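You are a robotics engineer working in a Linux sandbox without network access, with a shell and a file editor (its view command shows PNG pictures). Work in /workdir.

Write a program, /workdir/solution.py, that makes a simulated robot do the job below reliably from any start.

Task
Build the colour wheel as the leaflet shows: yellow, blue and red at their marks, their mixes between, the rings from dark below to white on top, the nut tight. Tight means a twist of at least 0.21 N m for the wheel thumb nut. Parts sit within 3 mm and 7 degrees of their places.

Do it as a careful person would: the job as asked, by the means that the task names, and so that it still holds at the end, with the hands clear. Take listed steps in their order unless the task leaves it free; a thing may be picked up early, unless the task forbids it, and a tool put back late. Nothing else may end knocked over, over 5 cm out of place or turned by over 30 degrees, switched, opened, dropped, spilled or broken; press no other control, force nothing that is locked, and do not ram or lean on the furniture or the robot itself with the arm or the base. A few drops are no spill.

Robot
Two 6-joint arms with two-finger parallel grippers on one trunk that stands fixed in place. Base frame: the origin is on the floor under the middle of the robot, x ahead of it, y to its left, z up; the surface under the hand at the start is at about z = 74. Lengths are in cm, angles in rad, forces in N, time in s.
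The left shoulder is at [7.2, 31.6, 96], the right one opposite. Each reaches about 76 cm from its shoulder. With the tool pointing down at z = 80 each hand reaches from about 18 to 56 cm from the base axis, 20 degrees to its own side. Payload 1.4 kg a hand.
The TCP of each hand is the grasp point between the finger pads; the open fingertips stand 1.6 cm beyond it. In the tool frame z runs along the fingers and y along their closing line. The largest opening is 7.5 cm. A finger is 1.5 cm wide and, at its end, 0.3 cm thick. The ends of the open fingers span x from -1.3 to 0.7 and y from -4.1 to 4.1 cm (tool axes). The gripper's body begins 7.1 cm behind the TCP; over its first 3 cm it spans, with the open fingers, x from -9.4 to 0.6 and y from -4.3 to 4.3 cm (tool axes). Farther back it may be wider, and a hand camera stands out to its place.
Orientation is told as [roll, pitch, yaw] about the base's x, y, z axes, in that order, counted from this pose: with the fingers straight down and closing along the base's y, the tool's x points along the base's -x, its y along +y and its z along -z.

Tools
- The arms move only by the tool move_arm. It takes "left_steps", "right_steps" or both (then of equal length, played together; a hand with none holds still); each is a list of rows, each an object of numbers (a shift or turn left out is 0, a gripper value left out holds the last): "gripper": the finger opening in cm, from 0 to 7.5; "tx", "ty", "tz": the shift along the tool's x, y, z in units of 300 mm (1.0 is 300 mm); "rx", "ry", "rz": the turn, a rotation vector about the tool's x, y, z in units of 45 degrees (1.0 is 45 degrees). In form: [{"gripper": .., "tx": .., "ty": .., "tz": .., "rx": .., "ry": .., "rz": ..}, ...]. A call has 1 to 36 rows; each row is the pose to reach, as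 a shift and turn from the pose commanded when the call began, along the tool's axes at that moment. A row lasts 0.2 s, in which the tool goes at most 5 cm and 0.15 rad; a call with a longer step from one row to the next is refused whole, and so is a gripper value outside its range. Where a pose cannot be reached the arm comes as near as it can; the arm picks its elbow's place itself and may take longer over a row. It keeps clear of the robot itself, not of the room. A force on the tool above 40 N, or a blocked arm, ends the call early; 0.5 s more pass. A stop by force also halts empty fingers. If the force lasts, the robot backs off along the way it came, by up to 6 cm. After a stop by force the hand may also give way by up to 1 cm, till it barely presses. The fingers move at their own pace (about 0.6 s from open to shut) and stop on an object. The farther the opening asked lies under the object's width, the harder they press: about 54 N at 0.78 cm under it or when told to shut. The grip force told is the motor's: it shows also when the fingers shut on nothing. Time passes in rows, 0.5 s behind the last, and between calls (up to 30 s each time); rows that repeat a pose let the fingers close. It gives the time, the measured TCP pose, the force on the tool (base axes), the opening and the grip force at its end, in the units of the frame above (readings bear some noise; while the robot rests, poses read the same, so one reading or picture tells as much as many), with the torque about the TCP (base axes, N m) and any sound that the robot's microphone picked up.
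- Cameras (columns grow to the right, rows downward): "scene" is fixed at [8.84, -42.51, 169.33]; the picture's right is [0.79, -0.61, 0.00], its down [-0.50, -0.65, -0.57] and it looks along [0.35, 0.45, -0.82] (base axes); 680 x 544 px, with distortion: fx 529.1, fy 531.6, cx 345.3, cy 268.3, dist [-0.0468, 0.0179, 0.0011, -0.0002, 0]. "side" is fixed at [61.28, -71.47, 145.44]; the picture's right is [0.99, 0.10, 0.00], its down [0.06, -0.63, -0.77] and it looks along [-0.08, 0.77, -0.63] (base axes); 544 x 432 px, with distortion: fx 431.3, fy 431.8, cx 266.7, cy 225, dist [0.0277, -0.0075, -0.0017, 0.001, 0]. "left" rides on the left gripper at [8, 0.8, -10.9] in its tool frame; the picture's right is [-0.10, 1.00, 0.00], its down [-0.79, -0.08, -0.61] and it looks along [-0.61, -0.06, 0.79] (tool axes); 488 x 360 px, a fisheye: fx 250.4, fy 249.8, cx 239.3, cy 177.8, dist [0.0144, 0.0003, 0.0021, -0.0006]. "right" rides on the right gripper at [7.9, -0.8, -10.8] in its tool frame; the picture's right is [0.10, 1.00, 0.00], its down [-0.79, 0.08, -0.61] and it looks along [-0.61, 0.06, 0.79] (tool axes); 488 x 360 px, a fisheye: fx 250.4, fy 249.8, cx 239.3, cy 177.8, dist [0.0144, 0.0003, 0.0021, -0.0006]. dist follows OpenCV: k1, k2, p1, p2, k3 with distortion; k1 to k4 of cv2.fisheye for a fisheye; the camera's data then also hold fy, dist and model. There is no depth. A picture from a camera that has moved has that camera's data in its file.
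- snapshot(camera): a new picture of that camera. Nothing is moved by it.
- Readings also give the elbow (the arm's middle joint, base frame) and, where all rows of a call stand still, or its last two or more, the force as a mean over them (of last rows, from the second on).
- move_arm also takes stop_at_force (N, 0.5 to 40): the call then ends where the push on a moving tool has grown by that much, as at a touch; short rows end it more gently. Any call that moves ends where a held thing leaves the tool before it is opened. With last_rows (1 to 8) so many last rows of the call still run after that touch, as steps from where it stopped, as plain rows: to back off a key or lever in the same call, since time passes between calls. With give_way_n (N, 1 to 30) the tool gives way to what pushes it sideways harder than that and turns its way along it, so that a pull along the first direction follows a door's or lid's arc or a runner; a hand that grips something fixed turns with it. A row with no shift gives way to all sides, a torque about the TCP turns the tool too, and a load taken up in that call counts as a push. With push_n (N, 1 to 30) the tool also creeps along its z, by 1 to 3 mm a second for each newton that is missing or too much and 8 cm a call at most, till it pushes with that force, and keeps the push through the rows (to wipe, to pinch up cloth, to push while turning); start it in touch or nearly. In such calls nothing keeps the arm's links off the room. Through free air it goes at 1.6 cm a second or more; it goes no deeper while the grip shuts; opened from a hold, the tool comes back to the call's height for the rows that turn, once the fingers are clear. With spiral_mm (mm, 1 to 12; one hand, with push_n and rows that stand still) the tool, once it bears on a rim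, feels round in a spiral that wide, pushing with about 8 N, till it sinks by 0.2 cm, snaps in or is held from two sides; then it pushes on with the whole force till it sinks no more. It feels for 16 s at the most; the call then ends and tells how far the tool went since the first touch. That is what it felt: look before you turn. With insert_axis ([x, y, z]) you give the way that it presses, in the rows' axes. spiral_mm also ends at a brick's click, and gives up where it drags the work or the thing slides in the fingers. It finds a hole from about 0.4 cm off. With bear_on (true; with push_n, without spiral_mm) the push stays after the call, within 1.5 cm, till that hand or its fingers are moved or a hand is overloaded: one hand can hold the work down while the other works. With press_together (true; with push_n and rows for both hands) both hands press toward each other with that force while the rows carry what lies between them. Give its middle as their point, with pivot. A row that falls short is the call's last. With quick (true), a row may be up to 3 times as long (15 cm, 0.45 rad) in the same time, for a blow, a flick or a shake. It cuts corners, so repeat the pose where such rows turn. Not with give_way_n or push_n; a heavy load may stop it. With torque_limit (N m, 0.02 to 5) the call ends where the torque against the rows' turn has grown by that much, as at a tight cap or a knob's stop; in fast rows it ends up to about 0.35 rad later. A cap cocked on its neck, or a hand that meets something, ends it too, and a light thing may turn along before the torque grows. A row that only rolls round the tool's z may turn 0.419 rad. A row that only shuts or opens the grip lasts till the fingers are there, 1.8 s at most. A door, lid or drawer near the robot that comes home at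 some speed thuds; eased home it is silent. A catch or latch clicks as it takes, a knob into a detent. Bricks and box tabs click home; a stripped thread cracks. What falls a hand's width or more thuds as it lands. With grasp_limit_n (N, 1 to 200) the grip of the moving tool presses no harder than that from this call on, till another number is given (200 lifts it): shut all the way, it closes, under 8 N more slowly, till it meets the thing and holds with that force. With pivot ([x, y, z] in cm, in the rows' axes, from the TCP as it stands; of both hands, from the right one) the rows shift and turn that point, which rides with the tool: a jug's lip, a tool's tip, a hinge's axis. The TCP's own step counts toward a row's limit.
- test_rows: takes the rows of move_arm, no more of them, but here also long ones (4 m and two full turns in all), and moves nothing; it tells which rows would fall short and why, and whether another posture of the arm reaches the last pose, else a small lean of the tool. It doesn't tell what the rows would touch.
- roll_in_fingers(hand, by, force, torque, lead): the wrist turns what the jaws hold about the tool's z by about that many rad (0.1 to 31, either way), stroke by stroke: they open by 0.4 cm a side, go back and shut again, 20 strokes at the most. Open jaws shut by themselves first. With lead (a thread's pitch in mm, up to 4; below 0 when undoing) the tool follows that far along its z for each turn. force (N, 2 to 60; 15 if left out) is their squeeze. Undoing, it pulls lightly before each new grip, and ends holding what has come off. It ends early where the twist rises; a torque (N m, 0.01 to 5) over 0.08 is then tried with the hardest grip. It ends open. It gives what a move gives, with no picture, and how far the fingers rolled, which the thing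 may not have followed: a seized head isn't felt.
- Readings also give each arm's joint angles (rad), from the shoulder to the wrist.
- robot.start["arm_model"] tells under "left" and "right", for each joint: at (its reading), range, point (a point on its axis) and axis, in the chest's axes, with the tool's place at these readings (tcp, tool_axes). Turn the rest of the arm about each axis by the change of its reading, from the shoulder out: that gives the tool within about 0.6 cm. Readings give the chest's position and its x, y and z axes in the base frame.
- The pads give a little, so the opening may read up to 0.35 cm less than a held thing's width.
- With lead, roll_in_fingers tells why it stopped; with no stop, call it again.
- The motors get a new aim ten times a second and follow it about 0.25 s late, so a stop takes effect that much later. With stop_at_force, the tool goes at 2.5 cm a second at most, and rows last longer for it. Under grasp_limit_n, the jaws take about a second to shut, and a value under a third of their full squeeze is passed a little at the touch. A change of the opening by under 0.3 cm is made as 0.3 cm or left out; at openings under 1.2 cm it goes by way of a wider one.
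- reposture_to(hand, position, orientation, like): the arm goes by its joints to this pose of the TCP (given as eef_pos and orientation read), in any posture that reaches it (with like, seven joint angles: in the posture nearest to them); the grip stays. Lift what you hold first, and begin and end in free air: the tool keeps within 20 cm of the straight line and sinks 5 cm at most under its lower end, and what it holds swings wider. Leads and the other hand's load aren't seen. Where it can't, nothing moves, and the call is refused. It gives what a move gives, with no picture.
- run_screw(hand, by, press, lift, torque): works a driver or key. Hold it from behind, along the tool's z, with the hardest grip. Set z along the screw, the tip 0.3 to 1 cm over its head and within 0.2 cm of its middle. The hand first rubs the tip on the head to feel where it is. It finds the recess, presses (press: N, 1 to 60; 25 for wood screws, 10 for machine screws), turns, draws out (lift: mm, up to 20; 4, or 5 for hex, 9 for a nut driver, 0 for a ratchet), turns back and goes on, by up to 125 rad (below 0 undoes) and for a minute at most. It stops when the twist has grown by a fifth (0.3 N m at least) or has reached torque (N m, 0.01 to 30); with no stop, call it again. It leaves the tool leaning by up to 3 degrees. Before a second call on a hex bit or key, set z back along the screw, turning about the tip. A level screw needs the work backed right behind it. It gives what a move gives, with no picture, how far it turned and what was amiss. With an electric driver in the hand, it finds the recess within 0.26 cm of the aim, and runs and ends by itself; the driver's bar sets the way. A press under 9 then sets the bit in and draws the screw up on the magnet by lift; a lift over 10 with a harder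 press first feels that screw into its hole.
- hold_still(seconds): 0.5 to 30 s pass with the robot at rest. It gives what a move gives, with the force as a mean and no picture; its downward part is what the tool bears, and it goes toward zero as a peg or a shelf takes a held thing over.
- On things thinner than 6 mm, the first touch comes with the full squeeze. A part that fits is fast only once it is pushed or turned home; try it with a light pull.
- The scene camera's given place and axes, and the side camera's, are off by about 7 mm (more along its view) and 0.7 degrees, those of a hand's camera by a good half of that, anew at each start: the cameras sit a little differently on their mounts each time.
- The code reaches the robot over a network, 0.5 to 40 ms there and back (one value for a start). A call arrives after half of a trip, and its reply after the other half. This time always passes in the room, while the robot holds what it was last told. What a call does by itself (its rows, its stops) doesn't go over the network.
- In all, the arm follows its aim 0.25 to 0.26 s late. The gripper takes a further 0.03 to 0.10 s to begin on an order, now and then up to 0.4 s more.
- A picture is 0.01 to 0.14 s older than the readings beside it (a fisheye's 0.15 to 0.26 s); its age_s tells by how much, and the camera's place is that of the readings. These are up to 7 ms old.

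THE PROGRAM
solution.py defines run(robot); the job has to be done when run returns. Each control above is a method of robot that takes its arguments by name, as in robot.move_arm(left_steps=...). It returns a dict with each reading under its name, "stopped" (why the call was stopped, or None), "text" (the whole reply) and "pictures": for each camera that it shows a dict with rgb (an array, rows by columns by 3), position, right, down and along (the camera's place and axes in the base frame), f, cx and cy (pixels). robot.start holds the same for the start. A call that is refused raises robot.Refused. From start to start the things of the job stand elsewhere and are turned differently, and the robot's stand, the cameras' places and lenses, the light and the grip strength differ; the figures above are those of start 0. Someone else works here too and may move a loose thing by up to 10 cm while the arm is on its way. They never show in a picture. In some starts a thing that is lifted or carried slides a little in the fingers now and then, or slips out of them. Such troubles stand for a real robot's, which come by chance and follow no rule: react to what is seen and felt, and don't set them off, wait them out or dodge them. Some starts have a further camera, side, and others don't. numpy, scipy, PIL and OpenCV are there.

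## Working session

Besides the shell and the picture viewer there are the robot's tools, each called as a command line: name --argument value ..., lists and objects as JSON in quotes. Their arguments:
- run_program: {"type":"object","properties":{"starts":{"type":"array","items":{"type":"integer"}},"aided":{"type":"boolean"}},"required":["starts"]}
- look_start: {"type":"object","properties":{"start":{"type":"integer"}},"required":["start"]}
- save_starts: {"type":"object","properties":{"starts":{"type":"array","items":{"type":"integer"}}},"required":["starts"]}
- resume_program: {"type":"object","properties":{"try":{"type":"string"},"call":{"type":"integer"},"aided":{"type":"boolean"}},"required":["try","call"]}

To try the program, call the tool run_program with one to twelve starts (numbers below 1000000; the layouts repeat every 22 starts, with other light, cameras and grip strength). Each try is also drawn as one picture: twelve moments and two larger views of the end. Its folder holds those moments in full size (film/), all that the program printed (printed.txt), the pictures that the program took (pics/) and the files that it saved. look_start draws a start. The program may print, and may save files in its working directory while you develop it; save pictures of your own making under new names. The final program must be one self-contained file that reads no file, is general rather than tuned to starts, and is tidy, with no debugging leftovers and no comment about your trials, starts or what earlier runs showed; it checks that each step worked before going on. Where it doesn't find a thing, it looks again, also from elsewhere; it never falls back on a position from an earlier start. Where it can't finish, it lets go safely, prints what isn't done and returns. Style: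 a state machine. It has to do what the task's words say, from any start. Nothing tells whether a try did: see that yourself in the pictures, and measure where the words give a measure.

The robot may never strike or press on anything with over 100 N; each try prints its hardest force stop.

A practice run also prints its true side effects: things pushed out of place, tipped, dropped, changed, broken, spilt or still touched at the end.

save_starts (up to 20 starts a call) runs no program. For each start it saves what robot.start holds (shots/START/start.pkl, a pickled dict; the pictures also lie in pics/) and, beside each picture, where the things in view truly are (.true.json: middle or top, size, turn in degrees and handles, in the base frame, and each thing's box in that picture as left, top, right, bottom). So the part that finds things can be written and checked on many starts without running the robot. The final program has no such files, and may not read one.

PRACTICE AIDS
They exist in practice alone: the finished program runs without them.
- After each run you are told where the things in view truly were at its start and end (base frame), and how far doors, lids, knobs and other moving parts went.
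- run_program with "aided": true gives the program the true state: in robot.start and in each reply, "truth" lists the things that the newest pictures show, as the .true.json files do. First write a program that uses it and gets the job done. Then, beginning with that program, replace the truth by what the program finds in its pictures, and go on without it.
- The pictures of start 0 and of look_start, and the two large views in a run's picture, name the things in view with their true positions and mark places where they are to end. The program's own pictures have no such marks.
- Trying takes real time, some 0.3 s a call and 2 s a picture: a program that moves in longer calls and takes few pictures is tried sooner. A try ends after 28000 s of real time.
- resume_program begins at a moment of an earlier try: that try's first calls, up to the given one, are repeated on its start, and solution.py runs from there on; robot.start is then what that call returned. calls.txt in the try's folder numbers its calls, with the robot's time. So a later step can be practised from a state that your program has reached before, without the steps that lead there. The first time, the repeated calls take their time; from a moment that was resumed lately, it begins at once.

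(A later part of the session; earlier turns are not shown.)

```bash
cd /workdir; ls; wc -l src/*.py; cat mk.sh; cat src/p6_job.py
```

```text
dev
mk.sh
pics
runs
shots
solution.py
src
src_021
src_022
src_030
src_038
src_044
src_old1
start0
v
  217 src/p1_geom.py
  311 src/p2_shapes.py
  221 src/p3_find.py
  217 src/p4_arm.py
  361 src/p5_plan.py
  626 src/p6_job.py
 1953 total
#!/bin/bash
# mk.sh [config file]: builds solution.py with the dev shim
cd /workdir; python - "$@" <<'P'
import sys,glob
s=''.join(open(f).read() for f in sorted(glob.glob('src/p[0-9]*.py')))
if sys.argv[1:]!=['final']: s+=open('dev/shim.py').read().replace('#CONFIG#',open(sys.argv[1]).read() if sys.argv[1:] else '')
compile(s,'s','exec');open('solution.py','w').write(s)
P


# ---------------------------------------------------------------------------- the job

WORK_DISTANCE = 38.5    # how far before the shoulders the wheel has to stand for all of it to be in reach
LOOKOUTS = [(40, 12), (64, 14), (64, 44), (38, 44)]     # places to search, y counted from the board to each side
PATIENCE = 24           # attempts at one step
GENTLE = 15             # N: a squeeze that doesn't shoot a block out by its slanted sides
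RUBS = [0, 1, 1.6, 0]   # how far a part that rests on a rim is urged toward its seat, try by try
AWKWARD = 8             # the cost of a grasp above which the part is rather dragged to a better place first
NUT_OPENING = 4.7
NUT_TWIST = 0.34        # N m over the reading for a nut that runs free; 0.21 is asked for


class WheelLost(Exception):
    """The wheel isn't where it was last seen."""


class Job:
    """The state machine: each state is a method that returns the next state."""

    def __init__(self, robot):
        self.robot = robot
        self.arms = [Arm(robot, hand) for hand in SIDE]
        self.parts = [Part(name) for name in LEAFLET_ORDER]
        self.bare_wheel = wheel_shape()
        self.wheel = self.home = self.board = self.scene = None
        self.arm = self.part = self.plan = self.blocker = None
        self.hold = self.nut_hold = None    # the tool in the axes of the part it carries, and of the nut it turns
        self.shunned, self.obstacles, self.free_twists = [], [], [0.1]
        self.attempts = self.misses = self.drags = self.surveys = self.clearings = 0
        self.lost, self.reviewed = True, False

    def run(self, state):
        while state is not None and self.attempts < 2 * PATIENCE:
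            try:
                state = state()
            except WheelLost:
                self.lost, state = True, self.recover
            except (Interrupted, self.robot.Refused):
                for arm in self.arms:       # a stop resets what both arms were commanded
                    arm.astray = True
                self.attempts, state = self.attempts + 1, self.recover
        missing = [part.name for part in self.parts if not part.fitted]
        if missing:
            print('Not done: these parts are not fitted:', ', '.join(missing))
        if self.displaced() > 4:
            print('Not done: the wheel is not back in its place.')

    # What is known, and how to get about in it.

    def relief(self, without=None):
        known = [part for part in self.parts if part is not without and (part.fitted or part.T is not None)]
        return Relief(self.board, self.wheel, known + self.obstacles)

    def built(self):
        return sum((part.body.moved(part.seat) for part in self.parts if part.fitted), self.bare_wheel)

    def displaced(self):
        return 0.0 if self.home is None else norm((self.wheel - self.home)[:2, 3])

    def work_place(self):
        return np.array([np.mean([arm.shoulder[0] for arm in self.arms]) + WORK_DISTANCE, *self.wheel[1:3, 3]])

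    def held(self):
        return self.arm.T @ inv(self.hold)

    def height_over(self, seat):
        return apply(inv(seat), self.held()[:3, 3])[2]

    def on_stud(self, wheel, T):
        """Whether the part in hand is the nut, and at this pose has begun to run down its thread."""
        miss = (inv(wheel) @ T - self.part.seat)[:3, 3]
        return self.part.name == 'nut' and norm(miss[:2]) < 0.5 and abs(miss[2]) < 1.3

    def park(self):
        if self.arm is not None and norm((self.arm.T - self.arm.rest)[:3, 3]) > 3:
            self.travel(self.arm, self.arm.rest, 7.5 if self.hold is None else None)

    def travel(self, arm, goal, opening=None):
        """Moves one arm, and what it holds, through free air; the other arm makes room first."""
        if arm is not self.arm:
            self.park()
        self.arm = arm
        points = np.r_[finger_skin(arm.opening), finger_skin(opening or 0), HAND_BULK]
        if self.hold is not None:
            points = np.r_[points, apply(inv(self.hold), self.part.body.edges['point'])]
        arm.travel(route(arm, self.relief(None if self.hold is None else self.part), goal, points), opening)

    # Looking.

    def overview(self):
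        """The fixed camera's picture, with the arms out of its way."""
        self.park()
        view = View(self.robot.snapshot(camera='scene')['pictures']['scene'])
        if self.scene is not None:
            view.T = self.scene[0]
            view.balance(self.scene[1])
        return view

    def lookouts(self):
        """Pictures of the whole table: first the fixed camera's, then the hands' from one place after another."""
        yield self.overview()
        for arm in self.arms if self.hold is None else [self.arm]:
            for x, y in LOOKOUTS:
                middle = 0 if self.board is None else self.board[1, 3]
                place = np.array([x, middle + SIDE[arm.hand] * y, TABLE_Z]) + RANDOM.uniform(-3, 3, 3) * [1, 1, 0]
                goal = next(viewpoints(arm, self.relief(), place, (25, 32)), None)
                if goal is not None:
                    self.travel(arm, goal, 7.5 if self.hold is None else None)
                    yield arm.look()

    def look_at(self, place, distances, variant=0):
        """A hand camera's picture of a place; each variant is taken from elsewhere."""
        relief = self.relief()
        arms = sorted(self.arms, key=lambda arm: arm.distance(place) - 5 * (arm is self.arm))
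        views = [(arm, goal) for arm in arms for goal in viewpoints(arm, relief, place, distances)]
        if not views:
            return self.overview()
        self.travel(*views[variant * 7 % len(views)], 7.5)
        return self.arm.look()

    def sight_wheel(self, view, doubt):
        """The wheel's pose as this picture has it."""
        fit = track_wheel(view, self.built(), self.wheel, doubt)
        if fit.support < 0.4:
            fit = track_wheel(view, self.built(), self.wheel, doubt + 1.2)
        if fit.support < 0.4:
            raise WheelLost
        self.wheel = level(fit.T, DISC_Z)
        return fit.T

    def accept(self, part, fit):
        """Updates where a loose part lies; False if the fit is too poor for that."""
        if fit.support > 0.5:
            floor = floor_under(apply(fit.T, part.corners), self.board, self.wheel).max()
            flat = tilt_of(fit.T) < 8 * DEG and abs(fit.T[2, 3] - part.height / 2 - floor) < 0.6
            part.T = level(fit.T, fit.T[2, 3]) if flat else fit.T
        return fit.support > 0.5

    def sight_part(self, view, part, doubt):
        """Whether the picture shows a part just about where it is thought to be."""
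        return self.accept(part, track_part(view, part, [part.T], doubt))

    def sight_lying(self, view, part):
        """Whether the picture shows a part near its place, however it is turned and whatever it lies on."""
        fit = track_lying(view, part, part.T, self.board, self.wheel, 0.8)
        if fit.support < 0.7:
            farther = track_lying(view, part, part.T, self.board, self.wheel, 1.8)
            perched = track_part(view, part, headings(part, part.T), spread(0.8, 0.8, 12, 18))
            fit = max(fit, farther, key=lambda fit: fit.support)
            fit = perched if perched.support > fit.support + 0.08 else fit
        if fit.support < 0.62:
            standing = track_upended(view, part, part.T, self.board, self.wheel)
            fit = standing if standing.support > fit.support + 0.08 else fit
        return self.accept(part, fit)

    def sight_held(self, view):
        """Updates how the part sits in the fingers, as far as the picture shows it, and masks it out."""
        camera, view.T = view.T, self.arm.mount
        fit = Fit(inv(self.hold), 0.45, 0)
        for doubt in ([0.2, 0.08, 0.2, 1 * DEG, 4 * DEG, 1 * DEG], [0.7, 0.15, 0.7, 4 * DEG, 15 * DEG, 4 * DEG]):
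            if fit.support < 0.65:
                fit = max(fit, track_part(view, self.part, [inv(self.hold)], np.array(doubt), (0.3, 0.2, 0.15)),
                          key=lambda fit: fit.support)
        view.cover(apply(fit.T, self.part.corners), 4)
        view.T, self.hold = camera, inv(fit.T)

    def sight_seat(self, seat):
        """Looks at the held part and the wheel together, and gives the seat's pose."""
        view = self.arm.look()
        self.sight_held(view)
        return self.sight_wheel(view, 0.3) @ seat

    def seated(self, wheel, part):
        miss = offset(inv(wheel) @ part.T, part.seat)
        return norm(miss[:2]) < 0.3 and abs(miss[2]) < 0.35 and (part.round or abs(miss[5]) < 7 * DEG)

    # Handling.

    def approach(self, arm, grasp, opening):
        """Brings the open fingers down round the part, correcting by sight; False if it has gone or is in the way."""
        part, planned = self.part, self.part.T
        self.travel(arm, raised(planned @ grasp, 3.8), opening)
        if not self.sight_part(arm.look(), part, spread(0.4, 0.4, 4, 5)) or norm((part.T - planned)[:2, 3]) > 1.3:
            return False
        goal = aimed = part.T @ grasp
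        arm.settle(goal, arm.senses(goal), 2.6)
        if norm(offset(goal, arm.T)[:3]) > 0.35:
            aimed = nudge(goal, np.clip(offset(goal, arm.T), -0.6, 0.6))
            arm.settle(aimed, arm.senses(goal), 2.6)
        if 0.25 < arm.T[2, 3] - goal[2, 3] < 0.9:
            arm.slide(raised(aimed, goal[2, 3] - arm.T[2, 3]), start=aimed)
        if norm(offset(goal, arm.T)[:3]) > 0.9:
            self.shunned.append(goal)
            arm.slide(raised(arm.T, 4))
            return False
        return True

    def release(self, opening):
        """Eases off, then opens the fingers."""
        self.arm.follow([self.arm.q])
        if self.hold is not None:
            self.part.T, self.hold = self.held(), None
        self.arm.grip(opening)

    def let_go(self, spare, rise):
        self.release(self.arm.opening + spare)
        self.arm.slide(raised(self.arm.T, rise))

    def thread(self, seat, hover, entry, sweep=0.0):
        """Lines the held part up over its peg or post and lets it down to entry, turning it by sweep if it's the nut.

        The seat is given in the wheel's axes, and the heights are counted from it. Gives the seat as it was seen
        once the part has gone on, else None. Later tries scatter a little, and in every other one a block comes down
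        farther out, where the gap between its neighbours is wider.
        """
        arm = self.arm
        aimed = self.wheel @ raised(seat, hover) @ self.hold
        self.travel(arm, raised(aimed, 2.5))
        senses = arm.senses(aimed)
        for tries in range(8):
            arm.settle(aimed, senses)
            seen = self.sight_seat(seat)
            miss = offset(seen @ shift(UP * hover) @ self.hold, arm.T)
            aimed = nudge(aimed, miss)
            if arm.solve(aimed)[1] < -0.7:
                break
            if norm(miss[:3]) > 0.6 or norm(miss[3:]) > 3 * DEG:
                continue
            hop = RANDOM.normal(0, 0.03 * tries, 3) + 0.3 * (tries % 2 and not self.part.round) * seen[:3, 0]
            lowered = shift(hop * [1, 1, 0]) @ raised(aimed, entry - hover)
            arm.settle(lowered, senses)
            if sweep:
                arm.swing(raised(seen, entry), self.hold, -sweep, force=-3 * UP)
            for rub in [] if sweep else RUBS:
                if self.height_over(seen) > entry + 0.12:
                    way = unit((seen - self.held())[:3, 3] * [1, 1, 0] + 0.1 * seen[:3, 0])
                    arm.slide(shift(rub * way) @ lowered, pace=0.25, force=-2.5 * UP, rest=2)
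            if self.height_over(seen) < entry + 0.12:
                return seen
            arm.slide(raised(arm.T, 2))
            if sweep:
                arm.swing(raised(seen, 2) @ turn(-UP * sweep), self.hold, sweep)
        return None

    def stroke(self, start, sweep):
        """Turns the gripped nut in steps that shorten as it binds; True once it resists with the wanted twist."""
        turned, twists = 0.0, [0.0]
        while turned < sweep - DEG:
            step = min(sweep - turned, (18 if twists[-1] < 0.1 else 5 if twists[-1] < NUT_TWIST else 1.5) * DEG)
            path = [start @ turn(-UP * (turned + step * share)) @ self.nut_hold for share in (1 / 3, 2 / 3, 1)]
            self.arm.follow([self.arm.solve(T)[0] for T in path], force=-UP, rest=1)
            turned += step
            twists.append(self.arm.twist - np.median(self.free_twists))
            if twists[-1] < 0.15:
                self.free_twists.append(self.arm.twist)
            if min(twists[-2:]) >= NUT_TWIST:
                return True
        return False

    def move_wheel(self, place):
        """Grips the post, or the rings on it, takes some of the weight and slides the wheel to a place.

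        The wheel turns toward the side on which it bears, so the hand leans it against any turn that shows.
        """
        fitted = [part for part in self.parts if part.fitted]
        height = 5.6 if sum(part.round for part in fitted) in (2, 3) else 4.0
        middle, goal = self.wheel[:3, 3] + UP * height, pose(self.wheel[:3, :3], place)
        arm = min(self.arms, key=lambda arm: max(arm.distance(middle), arm.distance(place)))
        self.travel(arm, raised(facing(arm, middle, [-0.3, 0, 0.4], 37), 7), 7.5)
        aimed = facing(arm, apply(self.sight_wheel(arm.look(), 0.5), UP * height), [-0.3, 0, 0.4], 37)
        arm.slide(aimed)
        arm.grip(0)
        for _ in range(10 if arm.opening > 0.5 else 0):
            miss, start = offset(goal, self.wheel), arm.T
            if norm(miss[:3]) < 0.8 or norm((aimed - start)[:3, 3]) > 7:
                break
            way = unit(miss[:3])
            aimed = shift(way * min(norm(miss[:3]), 2.3)) @ aimed
            lean = np.r_[0, 0, 0, -way * np.clip(0.4 * miss[5], -3 * DEG, 3 * DEG)]
            try:
                arm.slide(nudge(aimed, lean), force=6 * way + (3 + len(fitted) / 8) * UP, rest=2)
            finally:
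                self.wheel = shift((arm.T - start)[:3, 3] * [1, 1, 0]) @ self.wheel
            self.sight_wheel(arm.look(), 1.0)
        arm.follow([arm.q] * 3)
        arm.grip(7.5)
        arm.slide(raised(arm.T, 8))
        self.sight_wheel(arm.look(), 1.0)

    # States: getting ready.

    def begin(self):
        """Takes both arms out of the fixed camera's way."""
< truncated lines 327-338 >
... 0
        self.attempts += 1
        if self.attempts > PATIENCE:
            return self.withdraw if self.hold is None else self.set_down
        if self.lost:
            return self.locate_wheel
        if self.hold is not None:
            return self.carry
        if part is None:
            return self.return_wheel if self.displaced() > (2 if self.attempts < 5 else 4) else self.withdraw
        if self.surveys and not all(arm.calibrated for arm in self.arms):
            return self.calibrate
        if part.T is None or self.surveys < 2:
            return self.survey
        if part.round and not self.reviewed and not self.blocker:
            return self.review
        if norm(self.wheel[:3, 3] - self.work_place()) > (6 if part.round else 1.8) and self.attempts < 8:
            return self.draw_wheel
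        return self.inspect

    def locate_wheel(self):
        """Looks for the wheel; its first sighting also gives the board, and the fixed camera's tilt and colours."""
        shape = self.built()
        for view in self.lookouts():
            fit = find_wheel(view, shape, [part for part in self.parts if part.fitted])
            if fit.support < 0.4:
                continue
            if self.scene is None and not view.fisheye:
                white = white_of(view, fit.T)
                view.balance(white)
                fit = refine(view, shape, fit.T, spread(1, 1, 0.8, 5), level(fit.T, DISC_Z))
                view.T = level(fit.T, DISC_Z) @ inv(fit.T) @ view.T
                self.scene = view.T, white
            self.wheel, self.lost = level(fit.T, DISC_Z), False
            self.board = find_board(view, self.wheel) if self.board is None else self.board
            for arm in self.arms:
                arm.wall = wall_beside(self.board)
            break
        return self.choose

    def survey(self):
        """Looks over the table for the loose parts: once in passing, once for them all, then for the one that's due."""
        loose = [part for part in self.parts if not part.fitted]
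        wanted = [[], loose, [self.part]][min(self.surveys, 2)]
        self.surveys += 1
        for view in self.lookouts():
            if view.fisheye or self.misses % 4 < 2:
                for part in self.parts:
                    if part.fitted:
                        view.cover(apply(self.wheel @ part.seat, part.corners), 1)
                found = find_parts(view, loose, self.board, self.wheel)
                for part in loose:
                    T = found.get(part.name, part.T)
                    if part.T is None or (not view.fisheye and norm((T - part.T)[:3, 3]) > 1.5):
                        part.T = T
            if all(part.T is not None for part in wanted):
                break
        return self.choose

    def calibrate(self):
        """Learns an arm's errors from pictures of the wheel, which must not have moved meanwhile."""
        arm = next(arm for arm in self.arms if not arm.calibrated)
        sightings, mounted = [], False
        for goal in sighting_poses(arm, self.relief(), self.wheel[:3, 3], 11):
            self.travel(arm, goal)
            mounted = mounted or arm.find_fingers()
            view = arm.look()
            fit = track_wheel(view, self.bare_wheel, self.wheel, 1.2 if len(sightings) < 3 else 0.5)
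            if fit.support > 0.45 and mounted:
                arm.white = white_of(view, fit.T) if arm.white is None else arm.white
                sightings.append((arm.q, self.wheel @ inv(fit.T) @ arm.T))
                arm.calibrate(sightings)
        fit = refine(self.overview(), self.bare_wheel, self.wheel, spread(0.5, 0.1, 0.3, 3))
        self.lost = self.scene is not None and (fit.support < 0.4 or norm((fit.T - self.wheel)[:2, 3]) > 0.3)
        if not self.lost and len(sightings) >= 9 - self.attempts // 2:
            arm.calibrated, self.attempts = True, 0
        return self.choose

    def draw_wheel(self):
        """Slides the wheel near enough for all of its pegs to be in reach."""
        self.home = self.wheel if self.home is None else self.home
        self.move_wheel(self.work_place())
        return self.choose

    # States: one part's way to its seat.

    def inspect(self):
        """Looks at the part and its neighbours from close by."""
        part = self.part
        view = self.look_at(part.T[:3, 3], (12, 17, 24, 34), self.misses)
        for other in self.parts:
            if not other.fitted and other.T is not None and 0 < norm((other.T - part.T)[:3, 3]) < 10:
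                self.accept(other, track_lying(view, other, other.T, self.board, self.wheel, 0.7))
        at_seat = norm((self.wheel @ part.seat - part.T)[:2, 3]) < 1.2
        if not (at_seat and self.sight_part(view, part, spread(0.4, 0.7, 5, 5)) or self.sight_lying(view, part)):
            self.misses += 1
            part.T = None
            return self.choose
        if norm((self.wheel @ part.seat - part.T)[:2, 3]) < 1.2:
            return self.verdict(view) or self.decide
        return self.decide

    def verdict(self, view):
        """The next state if the part just sighted is on its peg or post, else None."""
        wheel = self.sight_wheel(view, 0.3)
        if self.part.name == 'nut':
            return self.take_nut if self.on_stud(wheel, self.part.T) else None
        self.part.fitted = self.seated(wheel, self.part)
        return self.choose if self.part.fitted else None

    def decide(self):
        """Plans how to take the part."""
        part, relief = self.part, self.relief(self.part)
        corners = apply(part.T, part.corners)
        sunk = (floor_under(corners, self.board, self.wheel, -1.0) - corners[:, 2]).max()
        part.T = raised(part.T, np.clip(sunk, -0.3, 0.7))
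        finals = seat_options(self.arms, relief, self.wheel, part)
        self.plan = None if upended(part.T) else make_plan(self.arms, relief, part, finals, self.shunned)
        return self.drag if self.plan is None or self.plan.cost > AWKWARD + 1.5 * self.drags else self.pick

    def drag(self):
        """Hooks the shut fingers in the part's hole and draws it to a better place; one on its side is pushed over."""
        part, found = self.part, plan_drag(self.arms, self.relief(self.part), self.part)
        self.drags += 1
        if found is None:
            self.misses += 1
            return self.make_room if self.plan is None else self.pick
        arm, touch, way = found
        grasp = inv(part.T) @ raised(touch, 0 if upended(part.T) else 0.6)
        if not self.approach(arm, grasp, 0.0):
            return self.choose
        if upended(part.T):
            arm.slide(shift(way) @ arm.T, pace=0.4)
            part.T = shift(way / 2) @ part.T
        else:
            touch = raised(part.T @ grasp, -0.9)
            arm.slide(touch, pace=0.4, force=-2 * UP)
            arm.slide(shift(way) @ touch, pace=0.4, start=touch, force=unit(way) - 3 * UP)
            moved = offset(arm.T, touch)[:3]
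            if moved[2] > -0.7:     # else the fingers have slid off
                part.T = shift(moved * [1, 1, 0]) @ part.T
        arm.slide(raised(arm.T, 5))
        return self.choose

    def make_room(self):
        """For a part that can be neither taken nor dragged: has its nearest neighbour set aside first."""
        near = [(norm((other.T - self.part.T)[:3, 3]), index) for index, other in enumerate(self.parts)
                if other is not self.part and not other.fitted and other.T is not None]
        if near and min(near)[0] < 10 and self.misses > 1 and self.clearings < 6:
            self.blocker, self.clearings = self.parts[min(near)[1]], self.clearings + 1
        return self.choose

    def pick(self):
        """Takes the part and lifts it."""
        part, (_, arm, grasp, opening, _) = self.part, self.plan
        if not self.approach(arm, grasp.T, opening):
            return self.choose
        slip = offset(inv(arm.T) @ part.T, inv(grasp.T)) * [1, 0, 1, 0, 1, 0]
        arm.grip(0, 200 if grasp.final or part.round else GENTLE)
        self.hold = inv(nudge(inv(grasp.T), slip))
        if abs(arm.opening - grasp.width + 0.15) > (0.45 if grasp.final or part.round else 1.8):
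            self.shunned.append(arm.T)
            self.release(opening)
            arm.slide(raised(arm.T, 4))
            return self.choose
        arm.slide(raised(arm.T, 3))
        self.sight_held(arm.look())
        return self.carry

    def carry(self):
        """Sends the held part to its seat, if it can be brought there the way it sits in the fingers."""
        if self.arm.opening < 1.5:
            self.hold = self.part.T = None
            return self.choose
        relief = self.relief(self.part)
        if (self.blocker or not self.plan.direct
                or seating(self.arm, relief, self.wheel, self.part, self.hold, 0.5)[0] == math.inf):
            return self.set_down
        return self.fit_nut if self.part.name == 'nut' else self.fit_ring if self.part.round else self.fit_block

    def set_down(self):
        """Puts the part down where it can be taken anew, or else back where it lay."""
        arm, part, relief = self.arm, self.part, self.relief(self.part)
        stop = staging(arm, relief, part, self.hold, arm.opening, seat_options(self.arms, relief, self.wheel, part))[1]
        lying = part.T if stop is None else stop @ stance(part, self.hold)
        self.travel(arm, raised(lying, 3) @ self.hold)
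        self.sight_held(arm.look())
        arm.slide(raised(lying, -0.3) @ self.hold, pace=0.5, force=-1.5 * UP)
        if stop is not None and self.height_over(stop) > 1.2:       # something unseen lies there
            self.obstacles.append(Part('blue'))
            self.obstacles[-1].T = stop
            arm.slide(raised(arm.T, 3))
            return self.choose
        self.let_go(1.5, 3.5)
        part.T, self.blocker = lying if stop is None else level(part.T, stop[2, 3]), None
        return self.choose

    def fit_block(self):
        """Puts the block on its peg and presses it down."""
        seat = self.thread(self.part.seat, 2.2, 0.85)
        if seat is None:
            return self.regrasp
        self.arm.slide(raised(self.arm.T, -0.2 - self.height_over(seat)), pace=0.4, force=-2 * UP)
        self.let_go(0.7, 3.5)
        return self.check

    def fit_ring(self):
        """Threads the ring on the post, and lets it down as far as the hand can go."""
        arm, part = self.arm, self.part
        lowest = seating(arm, self.relief(part), self.wheel, part, self.hold)[1]
        top = level(lowest, POST_HEIGHT + part.height / 2)
        seat = self.thread(top, 0.7, -0.6)
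        if seat is None:
            return self.regrasp
        arm.slide(raised(arm.T, lowest[2, 3] - top[2, 3] - self.height_over(seat)), pace=0.5)
        self.let_go(1.5, 3)
        part.T = self.wheel @ part.seat
        return self.check

    def fit_nut(self):
        """Sets the nut on the stud and starts it with a first turn."""
        start, sweep = nut_stroke(self.arm, raised(self.wheel, POST_HEIGHT + self.part.height / 2), self.hold)
        if self.thread(inv(self.wheel) @ start, 0.7, -0.4, sweep) is None:
            return self.regrasp
        self.let_go(1.5, 3)
        self.attempts //= 2
        return self.check

    def regrasp(self):
        """Gives up on the way the part is held."""
        self.shunned.append(self.part.T @ self.hold)
        self.plan = self.plan._replace(direct=False)
        return self.choose

    def check(self):
        """Makes sure by sight that the part has gone to its place."""
        view = self.arm.look()
        return self.sight_part(view, self.part, spread(0.3, 0.5, 4, 4)) and self.verdict(view) or self.choose

    # States: the nut.

    def take_nut(self):
        """Brings the open hand down round the nut on its stud."""
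        options = seat_options(self.arms, self.relief(self.part), self.wheel, self.part)
        if not options:
            return self.choose
        _, arm, grasp = options[0]
        self.nut_hold, self.part.T = grasp.T, nut_stroke(arm, self.part.T, grasp.T)[0]
        return self.run_nut if self.approach(arm, grasp.T, NUT_OPENING) else self.choose

    def run_nut(self):
        """Turns the nut on, stroke by stroke, until it is tight or gets no further."""
        arm, nut, hold, heights = self.arm, self.part, self.nut_hold, []
        while len(heights) < 12 or heights[-1] < heights[-12] - 0.1:
            heights.append(nut.T[2, 3])
            start, sweep = nut_stroke(arm, nut.T, hold)
            back = wrap(heading(start[:3, 0]) - heading((arm.T @ inv(hold))[:3, 0]))
            arm.swing(start @ turn(-UP * back), hold, back)
            arm.grip(0)
            if abs(arm.opening - nut.width + 0.1) > 0.5:
                break
            tight = self.stroke(start, sweep)
            self.release(NUT_OPENING)
            nut.T = upright(start[:3, 3], heading((arm.T @ inv(hold))[:3, 0]))
            view = arm.look()
            if not self.sight_part(view, nut, spread(0.3, 0.3, 2, 1)):
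                break
            if tight:
                nut.fitted = self.seated(self.sight_wheel(view, 0.3), nut)
                break
        return self.recover

    # States: finishing, and trouble.

    def review(self):
        """Looks the blocks over before the rings hide them; one that doesn't show in its seat is taken up again."""
        doubtful = [part for part in self.parts if not part.round]
        for variant in range(3):
            view = self.look_at(self.wheel[:3, 3], (19, 24), variant)
            wheel = self.sight_wheel(view, 0.5)
            for part in list(doubtful):
                part.T = wheel @ part.seat
                if self.sight_part(view, part, spread(0.15, 0.15, 1, 2)) and self.seated(wheel, part):
                    doubtful.remove(part)
            if not doubtful:
                break
        for part in doubtful:
            part.T, part.fitted = self.wheel @ part.seat, False
        self.reviewed = True
        return self.choose

    def return_wheel(self):
        """Slides the wheel back to where it stood."""
        self.move_wheel(self.home[:3, 3])
        return self.choose

    def recover(self):
        """After a move that ended early: frees the hand, and finds out whether it still has its part."""
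        arm = self.arm
        if arm is None:
            return self.begin
        if self.hold is not None:
            arm.command([arm.aim] * 4)
            if arm.opening < 1.5:
                self.hold = self.part.T = None
        if self.hold is None or self.on_stud(self.wheel, self.held()):
            self.release(arm.opening + 1.5)
        arm.slide(raised(arm.T, 4))
        if self.hold is not None:
            self.sight_held(arm.look())
        return self.choose

    def withdraw(self):
        """Takes the hands clear."""
        self.park()


def run(robot):
    job = Job(robot)
    job.run(job.begin)
```

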